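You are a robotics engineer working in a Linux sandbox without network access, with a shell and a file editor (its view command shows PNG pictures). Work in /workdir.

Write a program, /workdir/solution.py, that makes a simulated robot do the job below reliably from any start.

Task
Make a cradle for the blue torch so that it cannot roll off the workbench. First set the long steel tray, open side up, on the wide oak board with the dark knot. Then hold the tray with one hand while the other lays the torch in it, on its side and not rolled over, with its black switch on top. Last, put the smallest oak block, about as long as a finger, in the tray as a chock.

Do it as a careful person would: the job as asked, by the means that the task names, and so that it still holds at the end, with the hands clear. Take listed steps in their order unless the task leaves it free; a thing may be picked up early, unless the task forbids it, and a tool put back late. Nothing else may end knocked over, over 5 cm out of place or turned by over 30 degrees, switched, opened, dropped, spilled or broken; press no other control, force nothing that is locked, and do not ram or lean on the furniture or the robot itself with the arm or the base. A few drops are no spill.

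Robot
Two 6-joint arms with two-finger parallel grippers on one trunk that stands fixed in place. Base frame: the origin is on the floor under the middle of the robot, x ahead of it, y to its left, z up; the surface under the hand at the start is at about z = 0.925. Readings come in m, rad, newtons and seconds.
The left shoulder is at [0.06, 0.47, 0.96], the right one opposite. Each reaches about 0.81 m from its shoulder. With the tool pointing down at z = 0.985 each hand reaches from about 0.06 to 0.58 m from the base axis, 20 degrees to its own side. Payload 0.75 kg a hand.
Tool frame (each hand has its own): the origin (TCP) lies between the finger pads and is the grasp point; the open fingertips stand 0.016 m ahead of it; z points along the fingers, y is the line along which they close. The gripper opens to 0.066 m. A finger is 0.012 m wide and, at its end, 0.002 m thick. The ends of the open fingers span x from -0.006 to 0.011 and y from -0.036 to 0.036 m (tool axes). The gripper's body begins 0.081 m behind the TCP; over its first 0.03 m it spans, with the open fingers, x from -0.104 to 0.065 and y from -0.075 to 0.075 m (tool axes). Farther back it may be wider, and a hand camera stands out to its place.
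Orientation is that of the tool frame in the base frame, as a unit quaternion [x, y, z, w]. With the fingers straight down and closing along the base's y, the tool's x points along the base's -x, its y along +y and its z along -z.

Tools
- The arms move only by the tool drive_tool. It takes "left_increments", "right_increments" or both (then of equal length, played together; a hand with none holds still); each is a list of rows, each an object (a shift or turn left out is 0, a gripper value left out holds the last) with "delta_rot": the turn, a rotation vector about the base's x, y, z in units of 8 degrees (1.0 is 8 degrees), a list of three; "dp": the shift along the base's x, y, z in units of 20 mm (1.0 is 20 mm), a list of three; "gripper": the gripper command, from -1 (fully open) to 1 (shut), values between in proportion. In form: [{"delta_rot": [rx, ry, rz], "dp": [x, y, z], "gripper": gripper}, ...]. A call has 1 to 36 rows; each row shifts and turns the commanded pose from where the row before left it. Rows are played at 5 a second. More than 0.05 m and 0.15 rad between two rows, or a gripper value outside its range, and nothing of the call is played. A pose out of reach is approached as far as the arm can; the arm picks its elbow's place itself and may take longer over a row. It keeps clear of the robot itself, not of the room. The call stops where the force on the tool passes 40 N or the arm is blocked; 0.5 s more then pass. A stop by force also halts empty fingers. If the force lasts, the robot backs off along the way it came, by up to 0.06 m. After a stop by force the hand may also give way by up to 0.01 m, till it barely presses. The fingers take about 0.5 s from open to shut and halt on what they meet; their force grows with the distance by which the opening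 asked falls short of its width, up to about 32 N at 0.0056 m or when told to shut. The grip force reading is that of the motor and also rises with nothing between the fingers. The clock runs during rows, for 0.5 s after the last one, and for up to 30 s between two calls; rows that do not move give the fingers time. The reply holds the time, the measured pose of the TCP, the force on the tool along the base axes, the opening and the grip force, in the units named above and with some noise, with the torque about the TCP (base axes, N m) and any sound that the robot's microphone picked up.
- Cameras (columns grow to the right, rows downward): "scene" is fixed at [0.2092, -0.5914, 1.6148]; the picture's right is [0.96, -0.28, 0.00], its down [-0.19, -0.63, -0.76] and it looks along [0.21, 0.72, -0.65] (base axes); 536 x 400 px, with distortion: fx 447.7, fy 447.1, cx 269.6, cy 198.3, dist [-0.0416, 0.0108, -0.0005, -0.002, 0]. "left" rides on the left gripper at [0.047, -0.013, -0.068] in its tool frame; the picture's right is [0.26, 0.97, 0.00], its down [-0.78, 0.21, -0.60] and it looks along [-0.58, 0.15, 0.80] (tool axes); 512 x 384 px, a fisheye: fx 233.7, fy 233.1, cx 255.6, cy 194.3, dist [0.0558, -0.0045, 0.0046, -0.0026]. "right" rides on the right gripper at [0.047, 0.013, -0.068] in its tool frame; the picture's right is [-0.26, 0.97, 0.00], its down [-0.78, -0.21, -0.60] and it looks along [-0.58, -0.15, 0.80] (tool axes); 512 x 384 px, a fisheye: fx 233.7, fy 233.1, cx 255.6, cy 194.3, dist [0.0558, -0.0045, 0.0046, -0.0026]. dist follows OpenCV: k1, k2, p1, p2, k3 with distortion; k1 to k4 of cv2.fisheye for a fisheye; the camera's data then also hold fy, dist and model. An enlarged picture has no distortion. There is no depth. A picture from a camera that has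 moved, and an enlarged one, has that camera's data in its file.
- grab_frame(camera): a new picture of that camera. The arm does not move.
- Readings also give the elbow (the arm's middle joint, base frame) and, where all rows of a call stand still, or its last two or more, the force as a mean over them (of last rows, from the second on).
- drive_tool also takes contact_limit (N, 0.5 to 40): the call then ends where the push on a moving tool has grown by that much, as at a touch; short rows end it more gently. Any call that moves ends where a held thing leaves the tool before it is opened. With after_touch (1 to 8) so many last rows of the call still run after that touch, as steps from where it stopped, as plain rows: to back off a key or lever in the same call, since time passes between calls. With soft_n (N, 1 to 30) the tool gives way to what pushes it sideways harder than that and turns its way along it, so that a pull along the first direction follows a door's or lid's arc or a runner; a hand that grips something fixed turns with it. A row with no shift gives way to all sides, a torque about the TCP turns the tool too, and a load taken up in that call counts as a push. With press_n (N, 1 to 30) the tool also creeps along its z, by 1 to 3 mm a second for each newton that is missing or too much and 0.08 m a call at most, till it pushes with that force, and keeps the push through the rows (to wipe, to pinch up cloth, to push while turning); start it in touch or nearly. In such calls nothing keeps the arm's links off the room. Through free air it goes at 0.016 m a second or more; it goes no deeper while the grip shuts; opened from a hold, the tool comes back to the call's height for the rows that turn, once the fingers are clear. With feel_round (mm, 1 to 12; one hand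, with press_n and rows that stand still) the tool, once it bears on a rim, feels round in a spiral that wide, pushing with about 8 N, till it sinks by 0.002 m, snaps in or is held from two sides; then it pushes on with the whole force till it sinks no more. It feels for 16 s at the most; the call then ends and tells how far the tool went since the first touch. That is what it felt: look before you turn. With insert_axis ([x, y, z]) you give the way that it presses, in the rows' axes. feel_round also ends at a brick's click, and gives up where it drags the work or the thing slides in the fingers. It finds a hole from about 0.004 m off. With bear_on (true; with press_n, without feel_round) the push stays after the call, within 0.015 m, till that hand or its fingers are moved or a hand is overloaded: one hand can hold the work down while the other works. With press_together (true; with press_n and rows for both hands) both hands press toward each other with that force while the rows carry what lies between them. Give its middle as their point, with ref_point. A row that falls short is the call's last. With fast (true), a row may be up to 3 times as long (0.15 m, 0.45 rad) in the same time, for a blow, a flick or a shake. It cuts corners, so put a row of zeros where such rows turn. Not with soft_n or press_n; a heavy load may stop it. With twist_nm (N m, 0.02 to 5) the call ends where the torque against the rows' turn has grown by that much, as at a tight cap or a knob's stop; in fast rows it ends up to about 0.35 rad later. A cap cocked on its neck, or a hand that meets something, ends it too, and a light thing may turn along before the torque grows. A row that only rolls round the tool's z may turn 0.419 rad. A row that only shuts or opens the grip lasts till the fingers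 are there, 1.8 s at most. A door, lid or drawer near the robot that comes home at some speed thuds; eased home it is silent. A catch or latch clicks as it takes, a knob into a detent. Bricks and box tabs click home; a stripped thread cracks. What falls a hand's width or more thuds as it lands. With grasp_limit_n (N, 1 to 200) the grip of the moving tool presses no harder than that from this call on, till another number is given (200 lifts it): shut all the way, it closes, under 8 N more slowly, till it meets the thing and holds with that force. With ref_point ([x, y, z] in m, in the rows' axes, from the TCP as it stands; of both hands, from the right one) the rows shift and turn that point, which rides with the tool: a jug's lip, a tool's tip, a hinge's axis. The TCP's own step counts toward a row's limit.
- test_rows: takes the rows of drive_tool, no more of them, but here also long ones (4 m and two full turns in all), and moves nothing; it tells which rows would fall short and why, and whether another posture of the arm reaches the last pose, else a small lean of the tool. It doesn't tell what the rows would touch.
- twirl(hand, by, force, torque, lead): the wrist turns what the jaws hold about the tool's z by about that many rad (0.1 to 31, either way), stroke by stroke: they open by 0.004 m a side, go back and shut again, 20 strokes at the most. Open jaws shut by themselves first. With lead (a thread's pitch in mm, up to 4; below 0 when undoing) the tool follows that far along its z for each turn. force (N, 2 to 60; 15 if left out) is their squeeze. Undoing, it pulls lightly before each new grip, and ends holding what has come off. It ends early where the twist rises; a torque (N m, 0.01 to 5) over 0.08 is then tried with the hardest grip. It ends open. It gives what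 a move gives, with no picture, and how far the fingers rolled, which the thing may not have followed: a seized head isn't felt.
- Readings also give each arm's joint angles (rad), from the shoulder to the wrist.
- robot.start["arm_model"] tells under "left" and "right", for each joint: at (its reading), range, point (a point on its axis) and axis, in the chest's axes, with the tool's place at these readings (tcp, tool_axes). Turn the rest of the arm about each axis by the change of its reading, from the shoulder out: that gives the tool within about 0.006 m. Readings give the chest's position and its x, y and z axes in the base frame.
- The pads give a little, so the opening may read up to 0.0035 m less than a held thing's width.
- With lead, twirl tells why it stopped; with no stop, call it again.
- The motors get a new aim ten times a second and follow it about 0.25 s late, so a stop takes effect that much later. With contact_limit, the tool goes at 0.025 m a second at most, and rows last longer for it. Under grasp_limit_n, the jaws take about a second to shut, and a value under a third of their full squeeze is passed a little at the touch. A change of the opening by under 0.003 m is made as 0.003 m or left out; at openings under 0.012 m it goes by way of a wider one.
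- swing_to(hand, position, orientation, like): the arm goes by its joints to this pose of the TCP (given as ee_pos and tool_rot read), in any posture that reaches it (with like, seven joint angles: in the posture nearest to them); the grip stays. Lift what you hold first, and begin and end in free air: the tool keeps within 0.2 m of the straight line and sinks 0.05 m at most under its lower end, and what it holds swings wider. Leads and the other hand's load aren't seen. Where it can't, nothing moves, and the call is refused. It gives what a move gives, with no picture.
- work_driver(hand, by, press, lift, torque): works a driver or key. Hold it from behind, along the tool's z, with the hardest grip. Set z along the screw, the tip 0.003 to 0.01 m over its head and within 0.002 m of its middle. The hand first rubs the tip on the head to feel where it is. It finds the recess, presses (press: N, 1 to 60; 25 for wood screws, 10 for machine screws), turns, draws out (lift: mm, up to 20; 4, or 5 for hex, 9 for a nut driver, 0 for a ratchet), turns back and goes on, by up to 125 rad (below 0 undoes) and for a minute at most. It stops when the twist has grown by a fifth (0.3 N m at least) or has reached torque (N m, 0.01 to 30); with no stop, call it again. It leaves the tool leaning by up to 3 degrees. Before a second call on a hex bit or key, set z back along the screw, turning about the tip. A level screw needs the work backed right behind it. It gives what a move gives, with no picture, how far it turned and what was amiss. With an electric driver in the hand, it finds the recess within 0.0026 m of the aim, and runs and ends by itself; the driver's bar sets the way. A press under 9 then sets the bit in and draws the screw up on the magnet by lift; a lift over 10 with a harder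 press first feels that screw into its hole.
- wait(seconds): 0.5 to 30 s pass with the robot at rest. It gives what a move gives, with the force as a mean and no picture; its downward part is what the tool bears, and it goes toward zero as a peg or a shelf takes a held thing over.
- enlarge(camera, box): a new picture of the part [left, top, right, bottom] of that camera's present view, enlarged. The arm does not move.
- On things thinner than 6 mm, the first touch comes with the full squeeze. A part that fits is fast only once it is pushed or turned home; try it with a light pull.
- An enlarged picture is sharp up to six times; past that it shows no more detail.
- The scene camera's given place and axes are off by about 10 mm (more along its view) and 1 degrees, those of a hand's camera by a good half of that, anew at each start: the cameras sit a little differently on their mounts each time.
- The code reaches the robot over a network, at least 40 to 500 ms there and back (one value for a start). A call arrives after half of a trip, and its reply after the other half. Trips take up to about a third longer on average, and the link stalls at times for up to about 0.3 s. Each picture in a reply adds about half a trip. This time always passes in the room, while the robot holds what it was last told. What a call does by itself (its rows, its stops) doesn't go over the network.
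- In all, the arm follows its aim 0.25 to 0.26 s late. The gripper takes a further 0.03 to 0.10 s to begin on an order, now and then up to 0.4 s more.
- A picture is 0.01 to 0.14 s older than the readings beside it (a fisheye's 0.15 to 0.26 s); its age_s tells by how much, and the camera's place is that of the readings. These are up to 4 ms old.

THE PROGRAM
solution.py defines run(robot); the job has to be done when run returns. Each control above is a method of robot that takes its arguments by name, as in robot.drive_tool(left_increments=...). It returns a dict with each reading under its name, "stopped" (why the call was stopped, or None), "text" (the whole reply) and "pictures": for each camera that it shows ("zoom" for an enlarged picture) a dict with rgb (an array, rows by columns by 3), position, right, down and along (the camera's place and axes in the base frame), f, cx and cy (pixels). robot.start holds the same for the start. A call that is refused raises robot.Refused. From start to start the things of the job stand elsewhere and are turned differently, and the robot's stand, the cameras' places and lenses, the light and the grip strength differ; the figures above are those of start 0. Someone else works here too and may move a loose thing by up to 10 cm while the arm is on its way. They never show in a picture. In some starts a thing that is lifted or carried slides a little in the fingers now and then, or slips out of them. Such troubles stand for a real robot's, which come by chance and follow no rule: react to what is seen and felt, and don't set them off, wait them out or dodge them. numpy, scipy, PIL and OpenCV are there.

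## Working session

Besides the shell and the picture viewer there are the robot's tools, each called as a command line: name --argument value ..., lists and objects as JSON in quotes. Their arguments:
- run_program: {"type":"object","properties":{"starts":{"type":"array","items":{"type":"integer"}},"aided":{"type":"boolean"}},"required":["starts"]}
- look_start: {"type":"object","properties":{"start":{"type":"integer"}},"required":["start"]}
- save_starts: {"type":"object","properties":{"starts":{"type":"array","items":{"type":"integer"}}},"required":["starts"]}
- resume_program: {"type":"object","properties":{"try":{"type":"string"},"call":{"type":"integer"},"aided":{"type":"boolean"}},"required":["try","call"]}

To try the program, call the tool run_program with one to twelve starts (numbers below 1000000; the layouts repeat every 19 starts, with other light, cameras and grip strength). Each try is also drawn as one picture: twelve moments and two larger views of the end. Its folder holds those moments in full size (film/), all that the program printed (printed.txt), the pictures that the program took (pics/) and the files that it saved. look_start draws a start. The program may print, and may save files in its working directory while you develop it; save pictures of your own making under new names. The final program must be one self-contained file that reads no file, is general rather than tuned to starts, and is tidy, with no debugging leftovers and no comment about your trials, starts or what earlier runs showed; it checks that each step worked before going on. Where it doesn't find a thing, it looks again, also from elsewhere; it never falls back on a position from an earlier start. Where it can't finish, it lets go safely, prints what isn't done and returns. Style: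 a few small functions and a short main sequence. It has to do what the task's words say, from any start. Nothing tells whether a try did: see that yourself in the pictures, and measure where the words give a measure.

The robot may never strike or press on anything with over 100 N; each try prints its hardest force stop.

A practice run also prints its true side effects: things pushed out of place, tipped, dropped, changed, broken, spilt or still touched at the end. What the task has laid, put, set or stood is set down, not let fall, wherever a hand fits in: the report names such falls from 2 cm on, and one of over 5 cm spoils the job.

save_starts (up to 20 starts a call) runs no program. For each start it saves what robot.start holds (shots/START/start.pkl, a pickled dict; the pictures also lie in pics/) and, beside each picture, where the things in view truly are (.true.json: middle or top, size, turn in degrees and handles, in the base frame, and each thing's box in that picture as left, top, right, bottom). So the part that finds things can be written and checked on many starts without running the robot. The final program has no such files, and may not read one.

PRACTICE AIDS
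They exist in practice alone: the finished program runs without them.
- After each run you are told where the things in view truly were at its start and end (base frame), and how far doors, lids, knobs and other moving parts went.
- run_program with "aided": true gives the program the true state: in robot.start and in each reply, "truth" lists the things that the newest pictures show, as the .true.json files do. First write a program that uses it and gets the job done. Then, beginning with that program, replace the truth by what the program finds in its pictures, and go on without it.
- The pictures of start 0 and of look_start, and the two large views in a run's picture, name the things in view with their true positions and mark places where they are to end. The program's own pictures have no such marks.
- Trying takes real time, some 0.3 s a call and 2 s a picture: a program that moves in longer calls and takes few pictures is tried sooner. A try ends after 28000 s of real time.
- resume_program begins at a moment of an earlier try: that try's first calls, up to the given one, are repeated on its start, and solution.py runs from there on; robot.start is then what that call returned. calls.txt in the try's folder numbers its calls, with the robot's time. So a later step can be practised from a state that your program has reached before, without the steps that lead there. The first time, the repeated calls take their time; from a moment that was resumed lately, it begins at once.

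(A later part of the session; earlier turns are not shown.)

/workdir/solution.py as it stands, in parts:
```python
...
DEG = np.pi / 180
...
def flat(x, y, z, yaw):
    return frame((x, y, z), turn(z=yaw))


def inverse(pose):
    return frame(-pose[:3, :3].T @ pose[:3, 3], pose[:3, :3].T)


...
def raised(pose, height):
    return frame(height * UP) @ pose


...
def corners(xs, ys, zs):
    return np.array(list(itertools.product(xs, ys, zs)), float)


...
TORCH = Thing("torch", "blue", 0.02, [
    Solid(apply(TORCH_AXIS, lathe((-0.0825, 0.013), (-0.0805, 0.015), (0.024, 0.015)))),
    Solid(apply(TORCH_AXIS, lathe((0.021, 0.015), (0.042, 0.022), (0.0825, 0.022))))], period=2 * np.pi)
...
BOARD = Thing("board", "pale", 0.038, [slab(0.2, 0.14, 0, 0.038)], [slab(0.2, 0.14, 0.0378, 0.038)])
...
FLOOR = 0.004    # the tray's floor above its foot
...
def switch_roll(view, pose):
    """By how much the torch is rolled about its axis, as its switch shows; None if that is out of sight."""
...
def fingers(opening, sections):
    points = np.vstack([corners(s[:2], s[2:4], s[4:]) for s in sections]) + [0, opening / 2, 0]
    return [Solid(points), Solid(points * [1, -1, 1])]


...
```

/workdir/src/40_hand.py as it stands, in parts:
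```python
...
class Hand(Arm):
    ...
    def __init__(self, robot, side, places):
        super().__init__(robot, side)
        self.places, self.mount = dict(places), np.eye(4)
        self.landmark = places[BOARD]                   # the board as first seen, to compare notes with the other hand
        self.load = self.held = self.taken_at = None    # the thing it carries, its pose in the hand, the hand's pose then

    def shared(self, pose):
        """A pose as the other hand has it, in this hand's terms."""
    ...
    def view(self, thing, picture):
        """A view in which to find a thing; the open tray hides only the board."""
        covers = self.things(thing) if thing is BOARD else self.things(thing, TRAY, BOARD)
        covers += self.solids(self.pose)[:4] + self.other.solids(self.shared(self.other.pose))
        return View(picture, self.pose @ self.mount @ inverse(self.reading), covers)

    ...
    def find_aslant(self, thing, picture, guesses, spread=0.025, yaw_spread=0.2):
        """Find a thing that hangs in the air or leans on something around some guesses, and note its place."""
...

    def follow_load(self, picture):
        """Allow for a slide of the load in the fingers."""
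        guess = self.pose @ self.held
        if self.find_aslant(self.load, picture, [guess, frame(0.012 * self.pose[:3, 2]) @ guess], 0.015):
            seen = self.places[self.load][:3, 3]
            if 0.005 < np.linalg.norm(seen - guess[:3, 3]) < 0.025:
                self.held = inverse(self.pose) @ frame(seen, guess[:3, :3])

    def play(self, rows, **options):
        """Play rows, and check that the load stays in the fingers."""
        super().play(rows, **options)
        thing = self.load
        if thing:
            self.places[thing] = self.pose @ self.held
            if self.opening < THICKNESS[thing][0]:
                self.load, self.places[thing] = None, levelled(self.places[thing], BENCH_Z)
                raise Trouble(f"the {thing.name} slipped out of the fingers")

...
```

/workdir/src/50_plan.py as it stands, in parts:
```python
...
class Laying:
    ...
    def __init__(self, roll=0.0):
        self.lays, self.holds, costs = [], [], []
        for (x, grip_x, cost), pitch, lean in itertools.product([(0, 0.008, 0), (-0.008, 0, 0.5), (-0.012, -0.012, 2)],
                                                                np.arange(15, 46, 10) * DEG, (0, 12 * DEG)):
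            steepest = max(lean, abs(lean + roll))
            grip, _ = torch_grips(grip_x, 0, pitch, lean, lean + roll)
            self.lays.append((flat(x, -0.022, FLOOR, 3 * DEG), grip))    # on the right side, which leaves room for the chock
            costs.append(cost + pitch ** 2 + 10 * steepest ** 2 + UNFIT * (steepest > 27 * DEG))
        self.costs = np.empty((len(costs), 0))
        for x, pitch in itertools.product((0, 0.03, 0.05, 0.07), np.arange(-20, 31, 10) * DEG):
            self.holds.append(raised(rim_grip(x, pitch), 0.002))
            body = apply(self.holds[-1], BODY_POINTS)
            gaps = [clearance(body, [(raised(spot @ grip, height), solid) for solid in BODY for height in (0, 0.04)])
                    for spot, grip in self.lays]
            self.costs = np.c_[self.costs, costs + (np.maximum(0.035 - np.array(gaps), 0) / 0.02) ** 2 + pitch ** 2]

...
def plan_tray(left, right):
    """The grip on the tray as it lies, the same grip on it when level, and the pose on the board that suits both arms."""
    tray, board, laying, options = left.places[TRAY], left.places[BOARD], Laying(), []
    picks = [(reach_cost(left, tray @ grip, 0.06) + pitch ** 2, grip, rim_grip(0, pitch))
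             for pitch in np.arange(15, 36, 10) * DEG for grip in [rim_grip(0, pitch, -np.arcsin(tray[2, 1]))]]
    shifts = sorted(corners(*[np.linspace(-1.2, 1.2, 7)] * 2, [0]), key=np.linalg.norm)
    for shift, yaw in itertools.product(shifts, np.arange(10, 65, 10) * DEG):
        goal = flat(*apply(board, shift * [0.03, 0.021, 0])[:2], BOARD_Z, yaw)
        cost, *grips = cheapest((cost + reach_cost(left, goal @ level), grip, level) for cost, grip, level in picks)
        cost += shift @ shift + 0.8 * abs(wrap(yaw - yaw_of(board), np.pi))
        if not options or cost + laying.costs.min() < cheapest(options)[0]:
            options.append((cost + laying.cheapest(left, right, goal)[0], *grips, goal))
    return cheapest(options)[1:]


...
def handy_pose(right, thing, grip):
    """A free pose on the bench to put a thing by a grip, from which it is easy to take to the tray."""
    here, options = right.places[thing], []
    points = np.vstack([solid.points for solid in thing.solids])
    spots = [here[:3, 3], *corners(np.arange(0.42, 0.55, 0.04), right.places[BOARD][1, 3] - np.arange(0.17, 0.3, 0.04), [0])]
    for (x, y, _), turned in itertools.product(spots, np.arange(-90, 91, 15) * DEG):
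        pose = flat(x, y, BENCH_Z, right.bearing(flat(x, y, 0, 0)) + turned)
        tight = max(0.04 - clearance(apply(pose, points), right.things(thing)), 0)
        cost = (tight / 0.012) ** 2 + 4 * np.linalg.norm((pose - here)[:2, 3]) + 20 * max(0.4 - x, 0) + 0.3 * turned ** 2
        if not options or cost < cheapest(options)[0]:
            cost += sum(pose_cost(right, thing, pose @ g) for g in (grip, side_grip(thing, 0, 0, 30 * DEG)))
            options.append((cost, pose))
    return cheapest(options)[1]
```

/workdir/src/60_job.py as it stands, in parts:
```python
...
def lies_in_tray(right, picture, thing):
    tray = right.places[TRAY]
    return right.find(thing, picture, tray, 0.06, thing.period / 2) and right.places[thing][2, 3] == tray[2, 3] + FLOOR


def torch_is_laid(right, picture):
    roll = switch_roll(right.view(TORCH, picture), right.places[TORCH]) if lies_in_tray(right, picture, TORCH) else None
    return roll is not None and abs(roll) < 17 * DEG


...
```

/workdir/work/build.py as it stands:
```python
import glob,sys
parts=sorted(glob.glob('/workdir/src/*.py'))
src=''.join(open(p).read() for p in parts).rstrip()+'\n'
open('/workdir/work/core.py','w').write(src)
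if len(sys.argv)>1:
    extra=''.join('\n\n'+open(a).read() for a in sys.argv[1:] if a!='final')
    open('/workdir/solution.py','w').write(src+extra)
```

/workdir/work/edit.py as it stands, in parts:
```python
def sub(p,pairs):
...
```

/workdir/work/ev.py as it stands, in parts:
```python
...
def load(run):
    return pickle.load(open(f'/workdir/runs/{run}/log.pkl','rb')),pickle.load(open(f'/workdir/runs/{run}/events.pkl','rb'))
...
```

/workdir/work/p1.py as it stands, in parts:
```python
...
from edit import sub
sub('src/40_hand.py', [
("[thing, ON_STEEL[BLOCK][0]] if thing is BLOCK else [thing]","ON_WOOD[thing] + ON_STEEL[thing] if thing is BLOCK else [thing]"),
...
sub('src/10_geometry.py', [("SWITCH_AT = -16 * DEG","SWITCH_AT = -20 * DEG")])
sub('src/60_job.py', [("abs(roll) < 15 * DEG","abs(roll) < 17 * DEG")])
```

```bash
cd /workdir && cat > /tmp/e.py <<'EOF'
import sys; sys.path.insert(0,'work')
from edit import sub
sub('src/40_hand.py',[(('    def follow_load(','    def play('),'''    def follow_load(self, picture):
        """Allow for the load having slid down in the fingers."""
        guess = self.pose @ self.held
        if self.find_aslant(self.load, picture, [guess, raised(guess, -0.012)], 0.015):
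            slid = guess[2, 3] - self.places[self.load][2, 3]
            if 0.004 < slid < 0.025:
                self.held = inverse(self.pose) @ raised(guess, -slid)

'''),
('''        self.landmark = places[BOARD]                   # the board as first seen, to compare notes with the other hand
        self.load = self.held = self.taken_at = None    # the thing it carries, its pose in the hand, the hand's pose then
''','''        self.landmark = places[BOARD]    # the board as first seen, to compare notes with the other hand
        self.load = self.held = None     # the thing that it carries, and its pose in the hand
        self.taken_at = None             # the hand's pose when it took the load
''')])
sub('src/50_plan.py',[
('''            self.lays.append((flat(x, -0.022, FLOOR, 3 * DEG), grip))    # on the right side, which leaves room for the chock
''','''            self.lays.append((flat(x, -0.022, FLOOR, 3 * DEG), grip))    # off the middle, to leave room for the chock
'''),
('''    """The grip on the tray as it lies, the same grip on it when level, and the pose on the board that suits both arms."""
''','''    """The grip on the tray as it lies, the same grip when it is level, and its best pose on the board."""
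'''),
('''    spots = [here[:3, 3], *corners(np.arange(0.42, 0.55, 0.04), right.places[BOARD][1, 3] - np.arange(0.17, 0.3, 0.04), [0])]
    for (x, y, _), turned in itertools.product(spots, np.arange(-90, 91, 15) * DEG):
''','''    beside_board = corners(np.arange(0.42, 0.55, 0.04), right.places[BOARD][1, 3] - np.arange(0.17, 0.3, 0.04), [0])
    for (x, y, _), turned in itertools.product([here[:3, 3], *beside_board], np.arange(-90, 91, 15) * DEG):
'''),
('''        cost = (tight / 0.012) ** 2 + 4 * np.linalg.norm((pose - here)[:2, 3]) + 20 * max(0.4 - x, 0) + 0.3 * turned ** 2
''','''        way = np.linalg.norm((pose - here)[:2, 3])
        cost = (tight / 0.012) ** 2 + 4 * way + 20 * max(0.4 - x, 0) + 0.3 * turned ** 2
''')])
sub('src/60_job.py',[
('''    roll = switch_roll(right.view(TORCH, picture), right.places[TORCH]) if lies_in_tray(right, picture, TORCH) else None
    return''','''    if not lies_in_tray(right, picture, TORCH):
        return False
    roll = switch_roll(right.view(TORCH, picture), right.places[TORCH])
    return''')])
EOF
python3 /tmp/e.py && python3 work/build.py work/dbg.py work/trace.py && awk 'length>120{print FILENAME": "FNR": "length}' src/*.py; python3 -c "import ast;ast.parse(open('solution.py').read())"
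```

```text
(no output)
```

run_program --starts '[88,93,69,96,97,98,99,40,41,42,43,44]' --aided true

```text
start 88: the program ran to its end; ended at 217 s after 113 calls; force stops 0; side effects: none; picture: runs/035_start88/film.png
truly, at the start (base frame, m): magnetic parts tray middle [0.521, 0.148, 0.937], turned -90.0 degrees; thick oak sample middle [0.524, -0.069, 0.944], turned -5.0 degrees; torch middle [0.346, -0.213, 0.947], turned 25.0 degrees; magnet tray top [0.521, 0.148, 0.929], turned -90.0 degrees; oak scrap middle [0.513, -0.299, 0.935], turned 46.0 degrees; box of wood screws middle [0.465, 0.476, 0.951], turned -90.0 degrees; long oak offcut middle [0.592, 0.633, 0.944], turned -104.0 degrees; orbital sander middle [0.586, 0.391, 0.995], turned 50.0 degrees
truly, at the end (base frame, m): magnetic parts tray middle [0.502, -0.034, 0.975], turned -79.0 degrees; thick oak sample middle [0.524, -0.069, 0.944], turned -5.0 degrees; torch middle [0.493, -0.057, 0.989], turned 12.0 degrees; magnet tray top [0.502, -0.034, 0.967], turned -79.0 degrees; oak scrap middle [0.454, -0.017, 0.977], turned 10.0 degrees; box of wood screws middle [0.465, 0.476, 0.951], turned -90.0 degrees; orbital sander middle [0.586, 0.391, 0.995], turned 50.0 degrees

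calls 113 clock 217.1 real 344

start 93: the program ran to its end; ended at 206 s after 110 calls; force stops 0; side effects: none; picture: runs/035_start93/film.png
truly, at the start (base frame, m): magnetic parts tray middle [0.521, 0.298, 0.937], turned -90.0 degrees; thick oak sample middle [0.53, 0.096, 0.944], turned -90.0 degrees; torch middle [0.408, -0.088, 0.947], turned 141.0 degrees; magnet tray top [0.521, 0.298, 0.929], turned -90.0 degrees; oak scrap middle [0.571, -0.167, 0.935], turned -134.0 degrees
truly, at the end (base frame, m): magnetic parts tray middle [0.509, 0.084, 0.975], turned -63.0 degrees; thick oak sample middle [0.53, 0.096, 0.944], turned -90.0 degrees; torch middle [0.505, 0.063, 0.989], turned 31.0 degrees; magnet tray top [0.509, 0.084, 0.967], turned -63.0 degrees; oak scrap middle [0.454, 0.085, 0.977], turned -150.0 degrees; orbital sander middle [0.586, 0.541, 0.995], turned 50.0 degrees; box of wood screws middle [0.465, 0.626, 0.951], turned -90.0 degrees

calls 110 clock 206.4 real 324

start 69: the program ran to its end; ended at 285 s after 144 calls; force stops 0; side effects: none; picture: runs/035_start69/film.png
truly, at the start (base frame, m): magnetic parts tray middle [0.521, 0.148, 0.937], turned -90.0 degrees; thick oak sample middle [0.524, -0.069, 0.944], turned -5.0 degrees; torch middle [0.346, -0.213, 0.947], turned 25.0 degrees; magnet tray top [0.521, 0.148, 0.929], turned -90.0 degrees; oak scrap middle [0.513, -0.299, 0.935], turned 46.0 degrees; box of wood screws middle [0.465, 0.476, 0.951], turned -90.0 degrees; long oak offcut middle [0.592, 0.633, 0.944], turned -104.0 degrees; orbital sander middle [0.586, 0.391, 0.995], turned 50.0 degrees
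truly, at the end (base frame, m): magnetic parts tray middle [0.505, -0.031, 0.975], turned -80.0 degrees; thick oak sample middle [0.524, -0.068, 0.944], turned -5.0 degrees; torch middle [0.496, -0.054, 0.989], turned 12.0 degrees; magnet tray top [0.505, -0.031, 0.967], turned -80.0 degrees; oak scrap middle [0.459, -0.013, 0.977], turned 10.0 degrees; box of wood screws middle [0.465, 0.476, 0.951], turned -90.0 degrees; orbital sander middle [0.586, 0.391, 0.995], turned 50.0 degrees
 block is not where it was.
calls 144 clock 285.2 real 421

start 96: the program ran to its end; ended at 260 s after 144 calls; force stops 0; side effects: none; picture: runs/035_start96/film.png
truly, at the start (base frame, m): magnetic parts tray middle [0.571, 0.298, 0.937], turned -90.0 degrees; thick oak sample middle [0.51, 0.068, 0.944], turned 94.0 degrees; torch middle [0.436, -0.185, 0.947], turned 120.0 degrees; magnet tray top [0.571, 0.298, 0.929], turned -90.0 degrees; oak scrap middle [0.606, -0.176, 0.935], turned 106.0 degrees; box of wood screws middle [0.515, 0.626, 0.951], turned -90.0 degrees; orbital sander middle [0.636, 0.541, 0.995], turned 50.0 degrees
truly, at the end (base frame, m): magnetic parts tray middle [0.499, 0.067, 0.975], turned -49.0 degrees; thick oak sample middle [0.51, 0.068, 0.944], turned 94.0 degrees; torch middle [0.514, 0.046, 0.989], turned 43.0 degrees; magnet tray top [0.499, 0.067, 0.967], turned -49.0 degrees; oak scrap middle [0.452, 0.055, 0.977], turned -138.0 degrees; orbital sander middle [0.636, 0.541, 0.995], turned 50.0 degrees; box of wood screws middle [0.515, 0.626, 0.951], turned -90.0 degrees
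[90] regrip 
calls 144 clock 260.0 real 364

start 97: the program ran to its end; ended at 268 s after 146 calls; force stops 0; side effects: none; picture: runs/035_start97/film.png
truly, at the start (base frame, m): magnetic parts tray middle [0.521, 0.148, 0.937], turned -90.0 degrees; thick oak sample middle [0.419, -0.037, 0.944], turned 3.0 degrees; torch middle [0.365, -0.317, 0.947], turned -20.0 degrees; magnet tray top [0.521, 0.148, 0.929], turned -90.0 degrees; oak scrap middle [0.584, -0.166, 0.935], turned -144.0 degrees; box of wood screws middle [0.465, 0.476, 0.951], turned -90.0 degrees; long oak offcut middle [0.593, 0.633, 0.944], turned -104.0 degrees; orbital sander middle [0.586, 0.391, 0.995], turned 50.0 degrees
truly, at the end (base frame, m): magnetic parts tray middle [0.416, -0.027, 0.975], turned -40.0 degrees; thick oak sample middle [0.419, -0.037, 0.944], turned 3.0 degrees; torch middle [0.433, -0.046, 0.989], turned 50.0 degrees; magnet tray top [0.416, -0.027, 0.967], turned -40.0 degrees; oak scrap middle [0.37, -0.047, 0.977], turned -131.0 degrees; box of wood screws middle [0.465, 0.476, 0.951], turned -90.0 degrees; orbital sander middle [0.586, 0.391, 0.995], turned 50.0 degrees
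 tray slipped out of the fingers.
calls 146 clock 267.9 real 375

start 98: the program ran to its end; ended at 275 s after 155 calls; force stops 0; side effects: none; picture: runs/035_start98/film.png
truly, at the start (base frame, m): magnetic parts tray middle [0.521, 0.248, 0.937], turned -90.0 degrees; thick oak sample middle [0.485, 0.065, 0.944], turned 90.0 degrees; torch middle [0.378, -0.247, 0.947], turned 25.0 degrees; magnet tray top [0.521, 0.248, 0.929], turned -90.0 degrees; oak scrap middle [0.469, -0.101, 0.935], turned 61.0 degrees; box of wood screws middle [0.465, 0.576, 0.951], turned -90.0 degrees; long oak offcut middle [0.593, 0.733, 0.944], turned -104.0 degrees; orbital sander middle [0.586, 0.491, 0.995], turned 50.0 degrees
truly, at the end (base frame, m): magnetic parts tray middle [0.475, 0.064, 0.975], turned -50.0 degrees; thick oak sample middle [0.485, 0.065, 0.944], turned 90.0 degrees; torch middle [0.484, 0.04, 0.989], turned 43.0 degrees; magnet tray top [0.475, 0.064, 0.967], turned -50.0 degrees; oak scrap middle [0.429, 0.048, 0.977], turned 40.0 degrees; orbital sander middle [0.586, 0.491, 0.995], turned 50.0 degrees; box of wood screws middle [0.465, 0.576, 0.951], turned -90.0 degrees
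 torch is not where it was. | [58] regrip 
calls 155 clock 274.6 real 382

start 99: the program ran to its end; ended at 219 s after 104 calls; force stops 0; side effects: none; picture: runs/035_start99/film.png
truly, at the start (base frame, m): magnetic parts tray middle [0.521, 0.248, 0.937], turned -90.0 degrees; thick oak sample middle [0.449, 0.06, 0.944], turned 82.0 degrees; torch middle [0.405, -0.176, 0.947], turned -104.0 degrees; magnet tray top [0.521, 0.248, 0.929], turned -90.0 degrees; oak scrap middle [0.65, -0.211, 0.935], turned -5.0 degrees; box of wood screws middle [0.465, 0.576, 0.951], turned -90.0 degrees; long oak offcut middle [0.593, 0.733, 0.944], turned -104.0 degrees; orbital sander middle [0.586, 0.491, 0.995], turned 50.0 degrees
truly, at the end (base frame, m): magnetic parts tray middle [0.448, 0.056, 0.975], turned -50.0 degrees; thick oak sample middle [0.449, 0.06, 0.944], turned 82.0 degrees; torch middle [0.464, 0.035, 0.989], turned 43.0 degrees; magnet tray top [0.448, 0.056, 0.967], turned -50.0 degrees; oak scrap middle [0.41, 0.045, 0.977], turned 40.0 degrees; orbital sander middle [0.586, 0.491, 0.995], turned 50.0 degrees; box of wood screws middle [0.465, 0.576, 0.951], turned -90.0 degrees

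calls 104 clock 218.6 real 320

start 40: the program ran to its end; ended at 283 s after 140 calls; force stops 0; side effects: none; picture: runs/035_start40/film.png
truly, at the start (base frame, m): magnetic parts tray middle [0.521, 0.148, 0.937], turned -90.0 degrees; thick oak sample middle [0.419, -0.037, 0.944], turned 3.0 degrees; torch middle [0.365, -0.317, 0.947], turned -20.0 degrees; magnet tray top [0.521, 0.148, 0.929], turned -90.0 degrees; oak scrap middle [0.584, -0.166, 0.935], turned -144.0 degrees; box of wood screws middle [0.465, 0.476, 0.951], turned -90.0 degrees; long oak offcut middle [0.592, 0.633, 0.944], turned -104.0 degrees; orbital sander middle [0.586, 0.391, 0.995], turned 50.0 degrees
truly, at the end (base frame, m): magnetic parts tray middle [0.415, -0.027, 0.975], turned -38.0 degrees; thick oak sample middle [0.419, -0.037, 0.944], turned 3.0 degrees; torch middle [0.433, -0.047, 0.989], turned 53.0 degrees; magnet tray top [0.415, -0.027, 0.967], turned -38.0 degrees; oak scrap middle [0.373, -0.052, 0.977], turned -129.0 degrees; box of wood screws middle [0.465, 0.476, 0.951], turned -90.0 degrees; orbital sander middle [0.586, 0.391, 0.995], turned 50.0 degrees
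 torch is not where it was.
calls 140 clock 282.4 real 367

start 41: the program ran to its end; ended at 366 s after 179 calls; force stops 0; side effects: none; picture: runs/035_start41/film.png
truly, at the start (base frame, m): magnetic parts tray middle [0.521, 0.248, 0.937], turned -90.0 degrees; thick oak sample middle [0.485, 0.065, 0.944], turned 90.0 degrees; torch middle [0.378, -0.247, 0.947], turned 25.0 degrees; magnet tray top [0.521, 0.248, 0.929], turned -90.0 degrees; oak scrap middle [0.469, -0.101, 0.935], turned 61.0 degrees; box of wood screws middle [0.465, 0.576, 0.951], turned -90.0 degrees; long oak offcut middle [0.592, 0.733, 0.944], turned -104.0 degrees; orbital sander middle [0.586, 0.491, 0.995], turned 50.0 degrees
truly, at the end (base frame, m): magnetic parts tray middle [0.484, 0.06, 0.975], turned -50.0 degrees; thick oak sample middle [0.485, 0.065, 0.944], turned 90.0 degrees; torch middle [0.498, 0.039, 0.989], turned 43.0 degrees; magnet tray top [0.484, 0.06, 0.967], turned -50.0 degrees; oak scrap middle [0.44, 0.048, 0.977], turned 40.0 degrees; orbital sander middle [0.586, 0.491, 0.995], turned 50.0 degrees; box of wood screws middle [0.465, 0.576, 0.951], turned -90.0 degrees
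 torch slipped out of the fingers. | [82] regrip 
calls 179 clock 365.9 real 431

start 42: the program ran to its end; ended at 212 s after 109 calls; force stops 0; side effects: none; picture: runs/035_start42/film.png
truly, at the start (base frame, m): magnetic parts tray middle [0.521, 0.248, 0.937], turned -90.0 degrees; thick oak sample middle [0.449, 0.06, 0.944], turned 82.0 degrees; torch middle [0.405, -0.176, 0.947], turned -104.0 degrees; magnet tray top [0.521, 0.248, 0.929], turned -90.0 degrees; oak scrap middle [0.65, -0.211, 0.935], turned -5.0 degrees; box of wood screws middle [0.465, 0.576, 0.951], turned -90.0 degrees; long oak offcut middle [0.593, 0.733, 0.944], turned -104.0 degrees; orbital sander middle [0.586, 0.491, 0.995], turned 50.0 degrees
truly, at the end (base frame, m): magnetic parts tray middle [0.446, 0.056, 0.975], turned -50.0 degrees; thick oak sample middle [0.449, 0.06, 0.944], turned 82.0 degrees; torch middle [0.457, 0.034, 0.989], turned 42.0 degrees; magnet tray top [0.446, 0.056, 0.967], turned -50.0 degrees; oak scrap middle [0.401, 0.044, 0.977], turned 40.0 degrees; orbital sander middle [0.586, 0.491, 0.995], turned 50.0 degrees; box of wood screws middle [0.465, 0.576, 0.951], turned -90.0 degrees

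calls 109 clock 212.3 real 320

start 43: the program ran to its end; ended at 263 s after 131 calls; force stops 0; side effects: none; picture: runs/035_start43/film.png
truly, at the start (base frame, m): magnetic parts tray middle [0.571, 0.248, 0.937], turned -90.0 degrees; thick oak sample middle [0.45, 0.046, 0.944], turned 74.0 degrees; torch middle [0.511, -0.217, 0.947], turned -55.0 degrees; magnet tray top [0.571, 0.248, 0.929], turned -90.0 degrees; oak scrap middle [0.623, -0.274, 0.935], turned -26.0 degrees; box of wood screws middle [0.515, 0.576, 0.951], turned -90.0 degrees; orbital sander middle [0.636, 0.491, 0.995], turned 50.0 degrees; long oak offcut middle [0.643, 0.733, 0.944], turned -104.0 degrees
truly, at the end (base frame, m): magnetic parts tray middle [0.449, 0.043, 0.975], turned -49.0 degrees; thick oak sample middle [0.45, 0.046, 0.944], turned 74.0 degrees; torch middle [0.465, 0.024, 0.989], turned 44.0 degrees; magnet tray top [0.449, 0.043, 0.967], turned -49.0 degrees; oak scrap middle [0.408, 0.035, 0.977], turned 41.0 degrees; orbital sander middle [0.636, 0.491, 0.995], turned 50.0 degrees; box of wood screws middle [0.515, 0.576, 0.951], turned -90.0 degrees
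 torch is not where it was.
calls 131 clock 263.1 real 354

start 44: the program ran to its end; ended at 247 s after 138 calls; force stops 0; side effects: none; picture: runs/035_start44/film.png
truly, at the start (base frame, m): magnetic parts tray middle [0.521, 0.248, 0.937], turned -90.0 degrees; thick oak sample middle [0.514, 0.068, 0.944], turned -178.0 degrees; torch middle [0.374, -0.066, 0.947], turned -73.0 degrees; magnet tray top [0.521, 0.248, 0.929], turned -90.0 degrees; oak scrap middle [0.636, -0.269, 0.935], turned -4.0 degrees; box of wood screws middle [0.465, 0.576, 0.951], turned -90.0 degrees; long oak offcut middle [0.592, 0.733, 0.944], turned -104.0 degrees; orbital sander middle [0.586, 0.491, 0.995], turned 50.0 degrees
truly, at the end (base frame, m): magnetic parts tray middle [0.506, 0.052, 0.975], turned -40.0 degrees; thick oak sample middle [0.514, 0.067, 0.944], turned -179.0 degrees; torch middle [0.511, 0.029, 0.989], turned 53.0 degrees; magnet tray top [0.506, 0.052, 0.967], turned -40.0 degrees; oak scrap middle [0.455, 0.032, 0.977], turned 50.0 degrees; orbital sander middle [0.586, 0.491, 0.995], turned 50.0 degrees; box of wood screws middle [0.465, 0.576, 0.951], turned -90.0 degrees
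[40] regrip 
calls 138 clock 247.1 real 343
```

View /workdir/runs/035_start88/film.png

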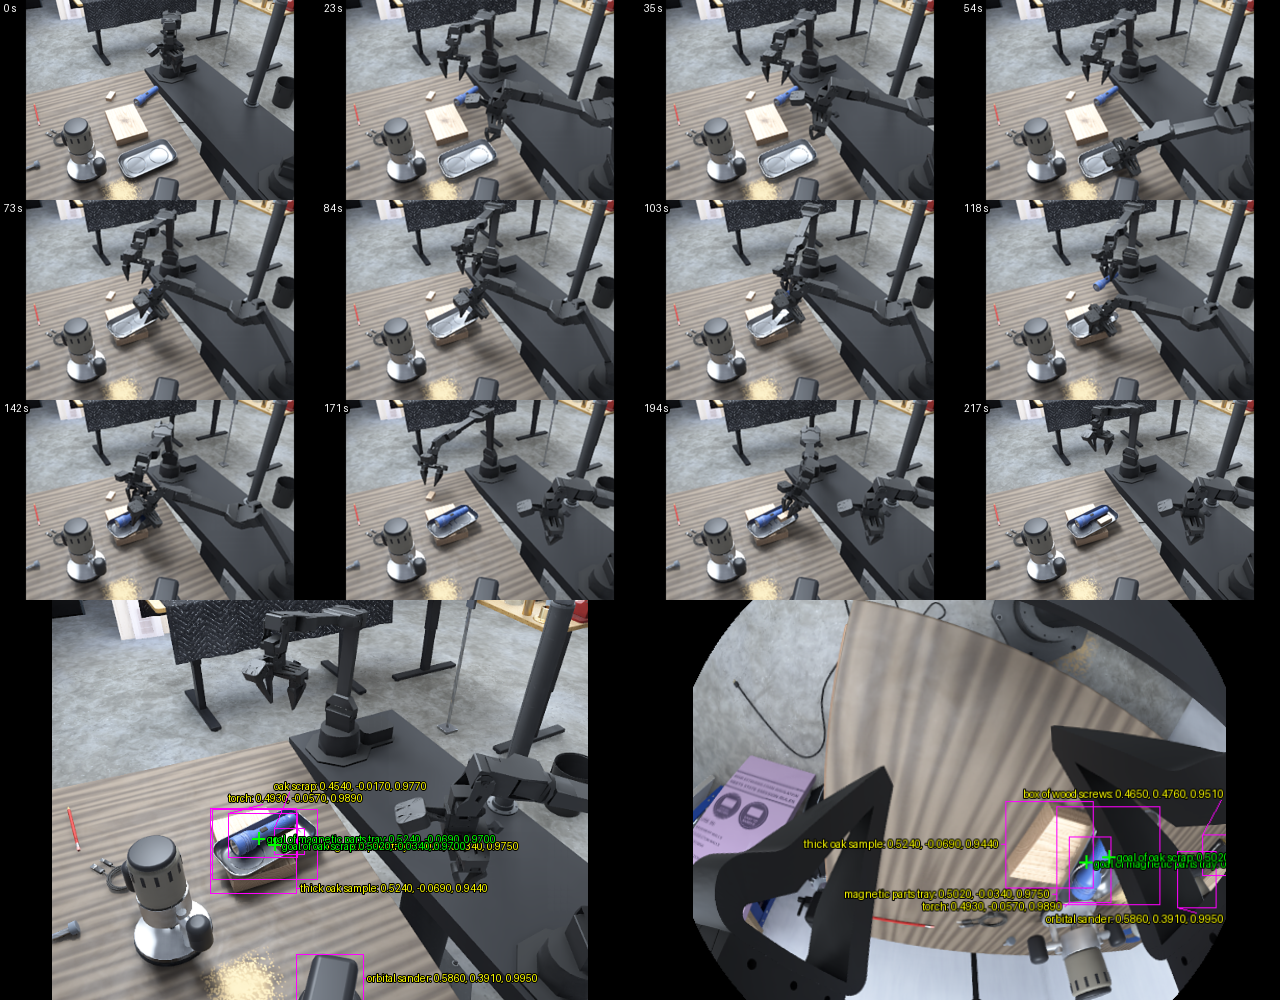

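```bash
cd /workdir && for s in 88 93 69 96 97 98 99 40 41 42 43 44; do echo "== $s: $(grep -E 'HOLD' runs/035_start$s/trace.txt | tail -1) $(grep -E 'r find torch' runs/035_start$s/trace.txt | tail -1 | sed 's/.*T(/T(/') $(grep -E '^\[[0-9]+\] roll' runs/035_start$s/trace.txt | tail -1)"; done
```

```text
== 88: [110] HOLD 3 of 3 T(0.493,-0.057,z0.967 y12 t0) [110] roll 2
== 93: [107] HOLD 3 of 3 T(0.505,0.063,z0.967 y31 t0) [107] roll -2
== 69: [141] HOLD 3 of 3 T(0.496,-0.054,z0.967 y12 t0) [141] roll 0
== 96: [141] HOLD 3 of 3 T(0.514,0.046,z0.967 y43 t0) [141] roll -2
== 97: [143] HOLD 3 of 3 T(0.433,-0.046,z0.967 y50 t0) [143] roll -3
== 98: [152] HOLD 3 of 3 T(0.484,0.040,z0.967 y43 t0) [152] roll -4
== 99: [101] HOLD 3 of 3 T(0.464,0.035,z0.967 y43 t0) [101] roll -5
== 40: [137] HOLD 3 of 3 T(0.433,-0.047,z0.967 y53 t0) [137] roll -3
== 41: [176] HOLD 3 of 3 T(0.498,0.039,z0.967 y43 t0) [176] roll -4
== 42: [106] HOLD 3 of 3 T(0.457,0.034,z0.967 y42 t0) [106] roll -4
== 43: [128] HOLD 3 of 3 T(0.465,0.024,z0.967 y44 t0) [128] roll -5
== 44: [135] HOLD 3 of 3 T(0.511,0.029,z0.967 y53 t0) [135] roll -1
```

```bash
cd /workdir && cat > work/offs.py <<'EOF'
import glob,re,pickle,sys,numpy as np,collections
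out=collections.defaultdict(list)
for d in sorted(sum([glob.glob(f'/workdir/runs/{a}_*') for a in sys.argv[1:]],[])):
    s=int(d.split('start')[1]); log=pickle.load(open(d+'/log.pkl','rb')); T={}
    for _,_,r in log:
        for t in r.get('truth',[]): T[t['name']]=t
    tr,b=T['magnetic parts tray'],T['thick oak sample']
    o=np.subtract(tr['centre'],b['centre'])[:2]; a=np.radians(b['yaw']+90); c,sn=np.cos(a),np.sin(a)
    out[s%19].append(f"{s}: b({b['centre'][0]:.2f},{b['centre'][1]:.2f}) long {1000*(c*o[0]+sn*o[1]):.0f} cross {1000*(-sn*o[0]+c*o[1]):.0f} dyaw {(tr['yaw']-b['yaw']+90)%180-90:.0f}")
for k in sorted(out): print(k,' | '.join(out[k]))
EOF
python3 work/offs.py 031 034 035
```

```text
0 95: b(0.48,-0.03) long -10 cross 0 dyaw 56
1 96: b(0.51,0.07) long 11 cross 0 dyaw 37
2 78: b(0.42,-0.04) long 7 cross -0 dyaw -43 | 40: b(0.42,-0.04) long 10 cross 3 dyaw -41 | 97: b(0.42,-0.04) long 10 cross 2 dyaw -43
3 79: b(0.48,0.07) long 13 cross -1 dyaw 39 | 41: b(0.48,0.07) long 1 cross 5 dyaw 40 | 98: b(0.48,0.07) long 10 cross 1 dyaw 40
4 80: b(0.45,0.06) long -6 cross -6 dyaw 52 | 42: b(0.45,0.06) long 2 cross 4 dyaw 48 | 99: b(0.45,0.06) long 0 cross 4 dyaw 48
5 81: b(0.45,0.05) long 1 cross -1 dyaw 57 | 43: b(0.45,0.05) long 0 cross 3 dyaw 57
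6 82: b(0.51,0.07) long 15 cross -13 dyaw -42 | 44: b(0.51,0.07) long 15 cross -8 dyaw -41
7 83: b(0.48,0.03) long -2 cross -2 dyaw 46 | 83: b(0.48,0.04) long -0 cross 2 dyaw 49
8 84: b(0.46,-0.01) long -1 cross -4 dyaw 35
9 85: b(0.48,0.03) long -0 cross -1 dyaw 31
10 67: b(0.51,0.06) long -15 cross 0 dyaw -24 | 86: b(0.51,0.06) long -14 cross -3 dyaw -23 | 67: b(0.51,0.06) long -18 cross 2 dyaw -23
11 87: b(0.50,-0.04) long 13 cross -12 dyaw 16
12 69: b(0.52,-0.07) long 41 cross 25 dyaw -76 | 88: b(0.52,-0.07) long 32 cross 23 dyaw -73 | 69: b(0.52,-0.07) long 35 cross 22 dyaw -75 | 88: b(0.52,-0.07) long 33 cross 25 dyaw -74
13 70: b(0.48,0.05) long 1 cross 1 dyaw -1 | 70: b(0.48,0.05) long 1 cross 3 dyaw -1 | 89: b(0.48,0.04) long -2 cross -1 dyaw 2
14 90: b(0.46,0.05) long -2 cross -5 dyaw 57
15 91: b(0.47,-0.05) long 9 cross -6 dyaw 50
16 92: b(0.45,-0.04) long 1 cross -8 dyaw 27
17 93: b(0.53,0.10) long -7 cross -10 dyaw 33 | 93: b(0.53,0.10) long -21 cross -12 dyaw 27
18 94: b(0.48,0.05) long -2 cross -3 dyaw 52
```

```bash
cd /workdir && python3 work/build.py final && python3 - <<'EOF'
import ast,re,collections
s=open('solution.py').read(); t=ast.parse(s)
names=set()
for n in ast.walk(t):
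    if isinstance(n,(ast.FunctionDef,ast.ClassDef)): names.add(n.name)
    if isinstance(n,ast.Name) and isinstance(n.ctx,ast.Store): names.add(n.id)
    if isinstance(n,ast.Attribute) and isinstance(n.ctx,ast.Store): names.add(n.attr)
    if isinstance(n,ast.arg): names.add(n.arg)
print([n for n in names if len(re.findall(r'\b'+n+r'\b',s))<2])
print(sorted(((n.end_lineno-n.lineno+1,n.name) for n in ast.walk(t) if isinstance(n,ast.FunctionDef)),reverse=True)[:10])
print(len(s.split('\n')), 'truth' in s, 'open(' in s)
EOF
cp solution.py work/final_036.py
```

```text
['run']
[(32, 'search'), (31, '__init__'), (19, 'run'), (19, 'lay_torch'), (17, 'set_tray'), (16, 'put_block'), (16, 'project'), (16, 'drive'), (16, 'calibrate_camera'), (15, 'switch_roll')]
1118 False False
```

run_program --starts '[100,101,102,103,104,105,106,107,108,109,110,111]'

```text
start 100: the program ran to its end; ended at 295 s after 163 calls; force stops 0; side effects: none; picture: runs/036_start100/film.png
truly, at the start (base frame, m): magnetic parts tray middle [0.571, 0.248, 0.937], turned -90.0 degrees; thick oak sample middle [0.45, 0.046, 0.944], turned 74.0 degrees; torch middle [0.511, -0.217, 0.947], turned -55.0 degrees; magnet tray top [0.571, 0.248, 0.929], turned -90.0 degrees; oak scrap middle [0.623, -0.274, 0.935], turned -26.0 degrees; box of wood screws middle [0.515, 0.576, 0.951], turned -90.0 degrees; orbital sander middle [0.636, 0.491, 0.995], turned 50.0 degrees; long oak offcut middle [0.643, 0.733, 0.944], turned -104.0 degrees
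truly, at the end (base frame, m): magnetic parts tray middle [0.451, 0.043, 0.975], turned -49.0 degrees; thick oak sample middle [0.45, 0.046, 0.944], turned 74.0 degrees; torch middle [0.464, 0.022, 0.989], turned 43.0 degrees; magnet tray top [0.451, 0.043, 0.967], turned -49.0 degrees; oak scrap middle [0.409, 0.03, 0.977], turned 41.0 degrees; orbital sander middle [0.636, 0.491, 0.995], turned 50.0 degrees; box of wood screws middle [0.515, 0.576, 0.951], turned -90.0 degrees
Trying again: the right hand missed the block.

start 101: the program ran to its end; ended at 253 s after 142 calls; force stops 0; side effects: none; picture: runs/036_start101/film.png
truly, at the start (base frame, m): magnetic parts tray middle [0.521, 0.248, 0.937], turned -90.0 degrees; thick oak sample middle [0.514, 0.068, 0.944], turned -178.0 degrees; torch middle [0.374, -0.066, 0.947], turned -73.0 degrees; magnet tray top [0.521, 0.248, 0.929], turned -90.0 degrees; oak scrap middle [0.636, -0.269, 0.935], turned -4.0 degrees; box of wood screws middle [0.465, 0.576, 0.951], turned -90.0 degrees; long oak offcut middle [0.592, 0.733, 0.944], turned -104.0 degrees; orbital sander middle [0.586, 0.491, 0.995], turned 50.0 degrees
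truly, at the end (base frame, m): magnetic parts tray middle [0.51, 0.053, 0.975], turned -38.0 degrees; thick oak sample middle [0.514, 0.068, 0.944], turned -178.0 degrees; torch middle [0.524, 0.035, 0.989], turned 54.0 degrees; magnet tray top [0.51, 0.053, 0.967], turned -38.0 degrees; oak scrap middle [0.467, 0.038, 0.977], turned 52.0 degrees; orbital sander middle [0.586, 0.491, 0.995], turned 50.0 degrees; box of wood screws middle [0.465, 0.576, 0.951], turned -90.0 degrees

start 102: the program ran to its end; ended at 226 s after 121 calls; force stops 0; side effects: none; picture: runs/036_start102/film.png
truly, at the start (base frame, m): magnetic parts tray middle [0.521, 0.248, 0.937], turned -90.0 degrees; thick oak sample middle [0.484, 0.036, 0.944], turned -99.0 degrees; torch middle [0.349, -0.125, 0.947], turned 12.0 degrees; magnet tray top [0.521, 0.248, 0.929], turned -90.0 degrees; oak scrap middle [0.522, -0.174, 0.935], turned -168.0 degrees; box of wood screws middle [0.465, 0.576, 0.951], turned -90.0 degrees; long oak offcut middle [0.593, 0.733, 0.944], turned -104.0 degrees; orbital sander middle [0.586, 0.491, 0.995], turned 50.0 degrees
truly, at the end (base frame, m): magnetic parts tray middle [0.483, 0.033, 0.975], turned -50.0 degrees; thick oak sample middle [0.484, 0.036, 0.944], turned -99.0 degrees; torch middle [0.491, 0.017, 0.989], turned 43.0 degrees; magnet tray top [0.483, 0.033, 0.967], turned -50.0 degrees; oak scrap middle [0.433, 0.03, 0.977], turned -141.0 degrees; orbital sander middle [0.586, 0.491, 0.995], turned 50.0 degrees; box of wood screws middle [0.465, 0.576, 0.951], turned -90.0 degrees

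start 103: the program ran to its end; ended at 218 s after 111 calls; force stops 0; side effects: none; picture: runs/036_start103/film.png
truly, at the start (base frame, m): magnetic parts tray middle [0.521, 0.198, 0.937], turned -90.0 degrees; thick oak sample middle [0.461, -0.012, 0.944], turned -75.0 degrees; torch middle [0.49, -0.296, 0.947], turned -17.0 degrees; magnet tray top [0.521, 0.198, 0.929], turned -90.0 degrees; oak scrap middle [0.532, -0.166, 0.935], turned 72.0 degrees; box of wood screws middle [0.465, 0.526, 0.951], turned -90.0 degrees; long oak offcut middle [0.592, 0.683, 0.944], turned -104.0 degrees; orbital sander middle [0.586, 0.441, 0.995], turned 50.0 degrees
truly, at the end (base frame, m): magnetic parts tray middle [0.459, -0.017, 0.975], turned -41.0 degrees; thick oak sample middle [0.461, -0.012, 0.944], turned -75.0 degrees; torch middle [0.471, -0.03, 0.989], turned 52.0 degrees; magnet tray top [0.459, -0.017, 0.967], turned -41.0 degrees; oak scrap middle [0.41, -0.024, 0.977], turned 49.0 degrees; orbital sander middle [0.586, 0.441, 0.995], turned 50.0 degrees; box of wood screws middle [0.465, 0.526, 0.951], turned -90.0 degrees

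start 104: the program ran to its end; ended at 271 s after 133 calls; force stops 0; side effects: none; picture: runs/036_start104/film.png
truly, at the start (base frame, m): magnetic parts tray middle [0.521, 0.198, 0.937], turned -90.0 degrees; thick oak sample middle [0.483, 0.025, 0.944], turned -80.0 degrees; torch middle [0.404, -0.284, 0.947], turned -9.0 degrees; magnet tray top [0.521, 0.198, 0.929], turned -90.0 degrees; oak scrap middle [0.563, -0.186, 0.935], turned -108.0 degrees; box of wood screws middle [0.465, 0.526, 0.951], turned -90.0 degrees; long oak offcut middle [0.593, 0.683, 0.944], turned -104.0 degrees; orbital sander middle [0.586, 0.441, 0.995], turned 50.0 degrees
truly, at the end (base frame, m): magnetic parts tray middle [0.482, 0.022, 0.975], turned -52.0 degrees; thick oak sample middle [0.483, 0.025, 0.944], turned -80.0 degrees; torch middle [0.493, -0.001, 0.989], turned 41.0 degrees; magnet tray top [0.482, 0.022, 0.967], turned -52.0 degrees; oak scrap middle [0.43, 0.007, 0.977], turned -142.0 degrees; orbital sander middle [0.586, 0.441, 0.995], turned 50.0 degrees; box of wood screws middle [0.465, 0.526, 0.951], turned -90.0 degrees
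Trying again: the tray slipped out of the fingers.

start 105: the program ran to its end; ended at 232 s after 123 calls; force stops 0; side effects: none; picture: runs/036_start105/film.png
truly, at the start (base frame, m): magnetic parts tray middle [0.521, 0.248, 0.937], turned -90.0 degrees; thick oak sample middle [0.506, 0.058, 0.944], turned -15.0 degrees; torch middle [0.363, -0.261, 0.947], turned 45.0 degrees; magnet tray top [0.521, 0.248, 0.929], turned -90.0 degrees; oak scrap middle [0.593, -0.268, 0.935], turned 138.0 degrees; box of wood screws middle [0.465, 0.576, 0.951], turned -90.0 degrees; orbital sander middle [0.586, 0.491, 0.995], turned 50.0 degrees; long oak offcut middle [0.593, 0.733, 0.944], turned -104.0 degrees
truly, at the end (base frame, m): magnetic parts tray middle [0.506, 0.044, 0.975], turned -40.0 degrees; thick oak sample middle [0.506, 0.057, 0.944], turned -15.0 degrees; torch middle [0.526, 0.03, 0.989], turned 50.0 degrees; magnet tray top [0.506, 0.044, 0.967], turned -40.0 degrees; oak scrap middle [0.467, 0.032, 0.977], turned -130.0 degrees; orbital sander middle [0.586, 0.491, 0.995], turned 50.0 degrees; box of wood screws middle [0.465, 0.576, 0.951], turned -90.0 degrees

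start 106: the program ran to its end; ended at 368 s after 208 calls; force stops 0; side effects: none; picture: runs/036_start106/film.png
truly, at the start (base frame, m): magnetic parts tray middle [0.521, 0.148, 0.937], turned -90.0 degrees; thick oak sample middle [0.496, -0.039, 0.944], turned 114.0 degrees; torch middle [0.421, -0.333, 0.947], turned 16.0 degrees; magnet tray top [0.521, 0.148, 0.929], turned -90.0 degrees; oak scrap middle [0.684, -0.283, 0.935], turned 77.0 degrees; box of wood screws middle [0.465, 0.476, 0.951], turned -90.0 degrees; long oak offcut middle [0.593, 0.633, 0.944], turned -104.0 degrees; orbital sander middle [0.586, 0.391, 0.995], turned 50.0 degrees
truly, at the end (base frame, m): magnetic parts tray middle [0.468, -0.031, 0.975], turned -44.0 degrees; thick oak sample middle [0.496, -0.039, 0.944], turned 114.0 degrees; torch middle [0.475, -0.053, 0.989], turned 49.0 degrees; magnet tray top [0.468, -0.031, 0.967], turned -44.0 degrees; oak scrap middle [0.416, -0.051, 0.977], turned 46.0 degrees; box of wood screws middle [0.465, 0.476, 0.951], turned -90.0 degrees; orbital sander middle [0.586, 0.391, 0.995], turned 50.0 degrees
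Trying again: the right hand met something on its way down.

start 107: the program ran to its end; ended at 244 s after 128 calls; force stops 0; side effects: none; picture: runs/036_start107/film.png
truly, at the start (base frame, m): magnetic parts tray middle [0.521, 0.148, 0.937], turned -90.0 degrees; thick oak sample middle [0.524, -0.069, 0.944], turned -5.0 degrees; torch middle [0.346, -0.213, 0.947], turned 25.0 degrees; magnet tray top [0.521, 0.148, 0.929], turned -90.0 degrees; oak scrap middle [0.513, -0.299, 0.935], turned 46.0 degrees; box of wood screws middle [0.465, 0.476, 0.951], turned -90.0 degrees; long oak offcut middle [0.592, 0.633, 0.944], turned -104.0 degrees; orbital sander middle [0.586, 0.391, 0.995], turned 50.0 degrees
truly, at the end (base frame, m): magnetic parts tray middle [0.504, -0.03, 0.975], turned -80.0 degrees; thick oak sample middle [0.524, -0.069, 0.944], turned -5.0 degrees; torch middle [0.497, -0.054, 0.989], turned 12.0 degrees; magnet tray top [0.504, -0.03, 0.967], turned -80.0 degrees; oak scrap middle [0.463, -0.016, 0.977], turned 9.0 degrees; box of wood screws middle [0.465, 0.476, 0.951], turned -90.0 degrees; orbital sander middle [0.586, 0.391, 0.995], turned 50.0 degrees

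start 108: the program ran to its end; ended at 210 s after 121 calls; force stops 0; side effects: none; picture: runs/036_start108/film.png
truly, at the start (base frame, m): magnetic parts tray middle [0.521, 0.248, 0.937], turned -90.0 degrees; thick oak sample middle [0.484, 0.047, 0.944], turned 131.0 degrees; torch middle [0.38, -0.159, 0.947], turned 20.0 degrees; magnet tray top [0.521, 0.248, 0.929], turned -90.0 degrees; oak scrap middle [0.623, -0.277, 0.935], turned -125.0 degrees; orbital sander middle [0.586, 0.491, 0.995], turned 50.0 degrees; wood router middle [0.744, 0.164, 1.039], turned -70.0 degrees
truly, at the end (base frame, m): magnetic parts tray middle [0.486, 0.045, 0.975], turned -49.0 degrees; thick oak sample middle [0.484, 0.047, 0.944], turned 131.0 degrees; torch middle [0.499, 0.026, 0.989], turned 45.0 degrees; magnet tray top [0.486, 0.045, 0.967], turned -49.0 degrees; oak scrap middle [0.442, 0.032, 0.977], turned -140.0 degrees; orbital sander middle [0.586, 0.491, 0.995], turned 50.0 degrees

start 109: the program ran to its end; ended at 294 s after 151 calls; force stops 0; side effects: none; picture: runs/036_start109/film.png
truly, at the start (base frame, m): magnetic parts tray middle [0.521, 0.248, 0.937], turned -90.0 degrees; thick oak sample middle [0.457, 0.048, 0.944], turned -106.0 degrees; torch middle [0.407, -0.169, 0.947], turned 46.0 degrees; magnet tray top [0.521, 0.248, 0.929], turned -90.0 degrees; oak scrap middle [0.636, -0.215, 0.935], turned 107.0 degrees; orbital sander middle [0.586, 0.491, 0.995], turned 50.0 degrees
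truly, at the end (base frame, m): magnetic parts tray middle [0.458, 0.046, 0.975], turned -49.0 degrees; thick oak sample middle [0.457, 0.048, 0.944], turned -106.0 degrees; torch middle [0.472, 0.029, 0.989], turned 42.0 degrees; magnet tray top [0.458, 0.046, 0.967], turned -49.0 degrees; oak scrap middle [0.414, 0.04, 0.977], turned -140.0 degrees; orbital sander middle [0.586, 0.491, 0.995], turned 50.0 degrees; box of wood screws middle [0.465, 0.576, 0.951], turned -90.0 degrees
Trying again: the torch is not where it was.

start 110: the program ran to its end; ended at 254 s after 132 calls; force stops 0; side effects: none; picture: runs/036_start110/film.png
truly, at the start (base frame, m): magnetic parts tray middle [0.521, 0.148, 0.937], turned -90.0 degrees; thick oak sample middle [0.47, -0.051, 0.944], turned 80.0 degrees; torch middle [0.463, -0.306, 0.947], turned 76.0 degrees; magnet tray top [0.521, 0.148, 0.929], turned -90.0 degrees; oak scrap middle [0.669, -0.192, 0.935], turned -37.0 degrees; box of wood screws middle [0.465, 0.476, 0.951], turned -90.0 degrees; long oak offcut middle [0.593, 0.633, 0.944], turned -104.0 degrees; orbital sander middle [0.586, 0.391, 0.995], turned 50.0 degrees
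truly, at the end (base frame, m): magnetic parts tray middle [0.461, -0.043, 0.975], turned -51.0 degrees; thick oak sample middle [0.47, -0.051, 0.944], turned 80.0 degrees; torch middle [0.468, -0.061, 0.989], turned 41.0 degrees; magnet tray top [0.461, -0.043, 0.967], turned -51.0 degrees; oak scrap middle [0.406, -0.048, 0.977], turned 39.0 degrees; orbital sander middle [0.586, 0.391, 0.995], turned 50.0 degrees

start 111: the program ran to its end; ended at 215 s after 113 calls; force stops 0; side effects: none; picture: runs/036_start111/film.png
truly, at the start (base frame, m): magnetic parts tray middle [0.521, 0.148, 0.937], turned -90.0 degrees; thick oak sample middle [0.453, -0.041, 0.944], turned 104.0 degrees; torch middle [0.39, -0.272, 0.947], turned 23.0 degrees; magnet tray top [0.521, 0.148, 0.929], turned -90.0 degrees; oak scrap middle [0.615, -0.243, 0.935], turned 17.0 degrees; box of wood screws middle [0.465, 0.476, 0.951], turned -90.0 degrees; long oak offcut middle [0.592, 0.633, 0.944], turned -104.0 degrees; orbital sander middle [0.586, 0.391, 0.995], turned 50.0 degrees
truly, at the end (base frame, m): magnetic parts tray middle [0.45, -0.034, 0.975], turned -49.0 degrees; thick oak sample middle [0.453, -0.041, 0.944], turned 104.0 degrees; torch middle [0.47, -0.053, 0.989], turned 44.0 degrees; magnet tray top [0.45, -0.034, 0.967], turned -49.0 degrees; oak scrap middle [0.412, -0.048, 0.977], turned 41.0 degrees; orbital sander middle [0.586, 0.391, 0.995], turned 50.0 degrees
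```

```bash
cd /workdir && ls runs/036_start100 runs/036_start100/film; ls runs/036_start100/pics | tail -4; tail -8 runs/036_start100/calls.txt | cut -c1-200; cat > work/ends.py <<'EOF'
"""sheet of the last right-hand picture of each try"""
import glob,sys,cv2,numpy as np
ims=[]
for d in sorted(glob.glob(f'/workdir/runs/{sys.argv[1]}_*')):
    f=sorted(glob.glob(d+'/pics/*_right.png'))[-1]; im=cv2.imread(f)[40:300,110:430]
    im=cv2.resize(im,None,fx=1.25,fy=1.25,interpolation=cv2.INTER_CUBIC); cv2.putText(im,d.split('start')[1],(4,18),0,.6,(0,0,255),2); ims.append(im)
while len(ims)%4: ims.append(0*ims[0])
cv2.imwrite('/workdir/work/s.png',np.vstack([np.hstack(ims[i:i+4]) for i in range(0,len(ims),4)]))
EOF
python3 work/ends.py 036
```

```text
runs/036_start100:
calls.txt
film
film.png
pics
printed.txt
solution.py

runs/036_start100/film:
00_0s.png
01_23s.png
02_42s.png
03_61s.png
04_80s.png
05_98s.png
06_123s.png
07_147s.png
08_179s.png
09_215s.png
10_255s.png
11_295s.png
182_right.json
182_right.png
193_right.json
193_right.png
156 278.9 s drive_tool
157 280.3 s drive_tool
158 282.8 s drive_tool
159 284.8 s drive_tool
160 284.9 s grab_frame
161 290.0 s drive_tool
162 293.6 s drive_tool
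163 295.0 s drive_tool
```

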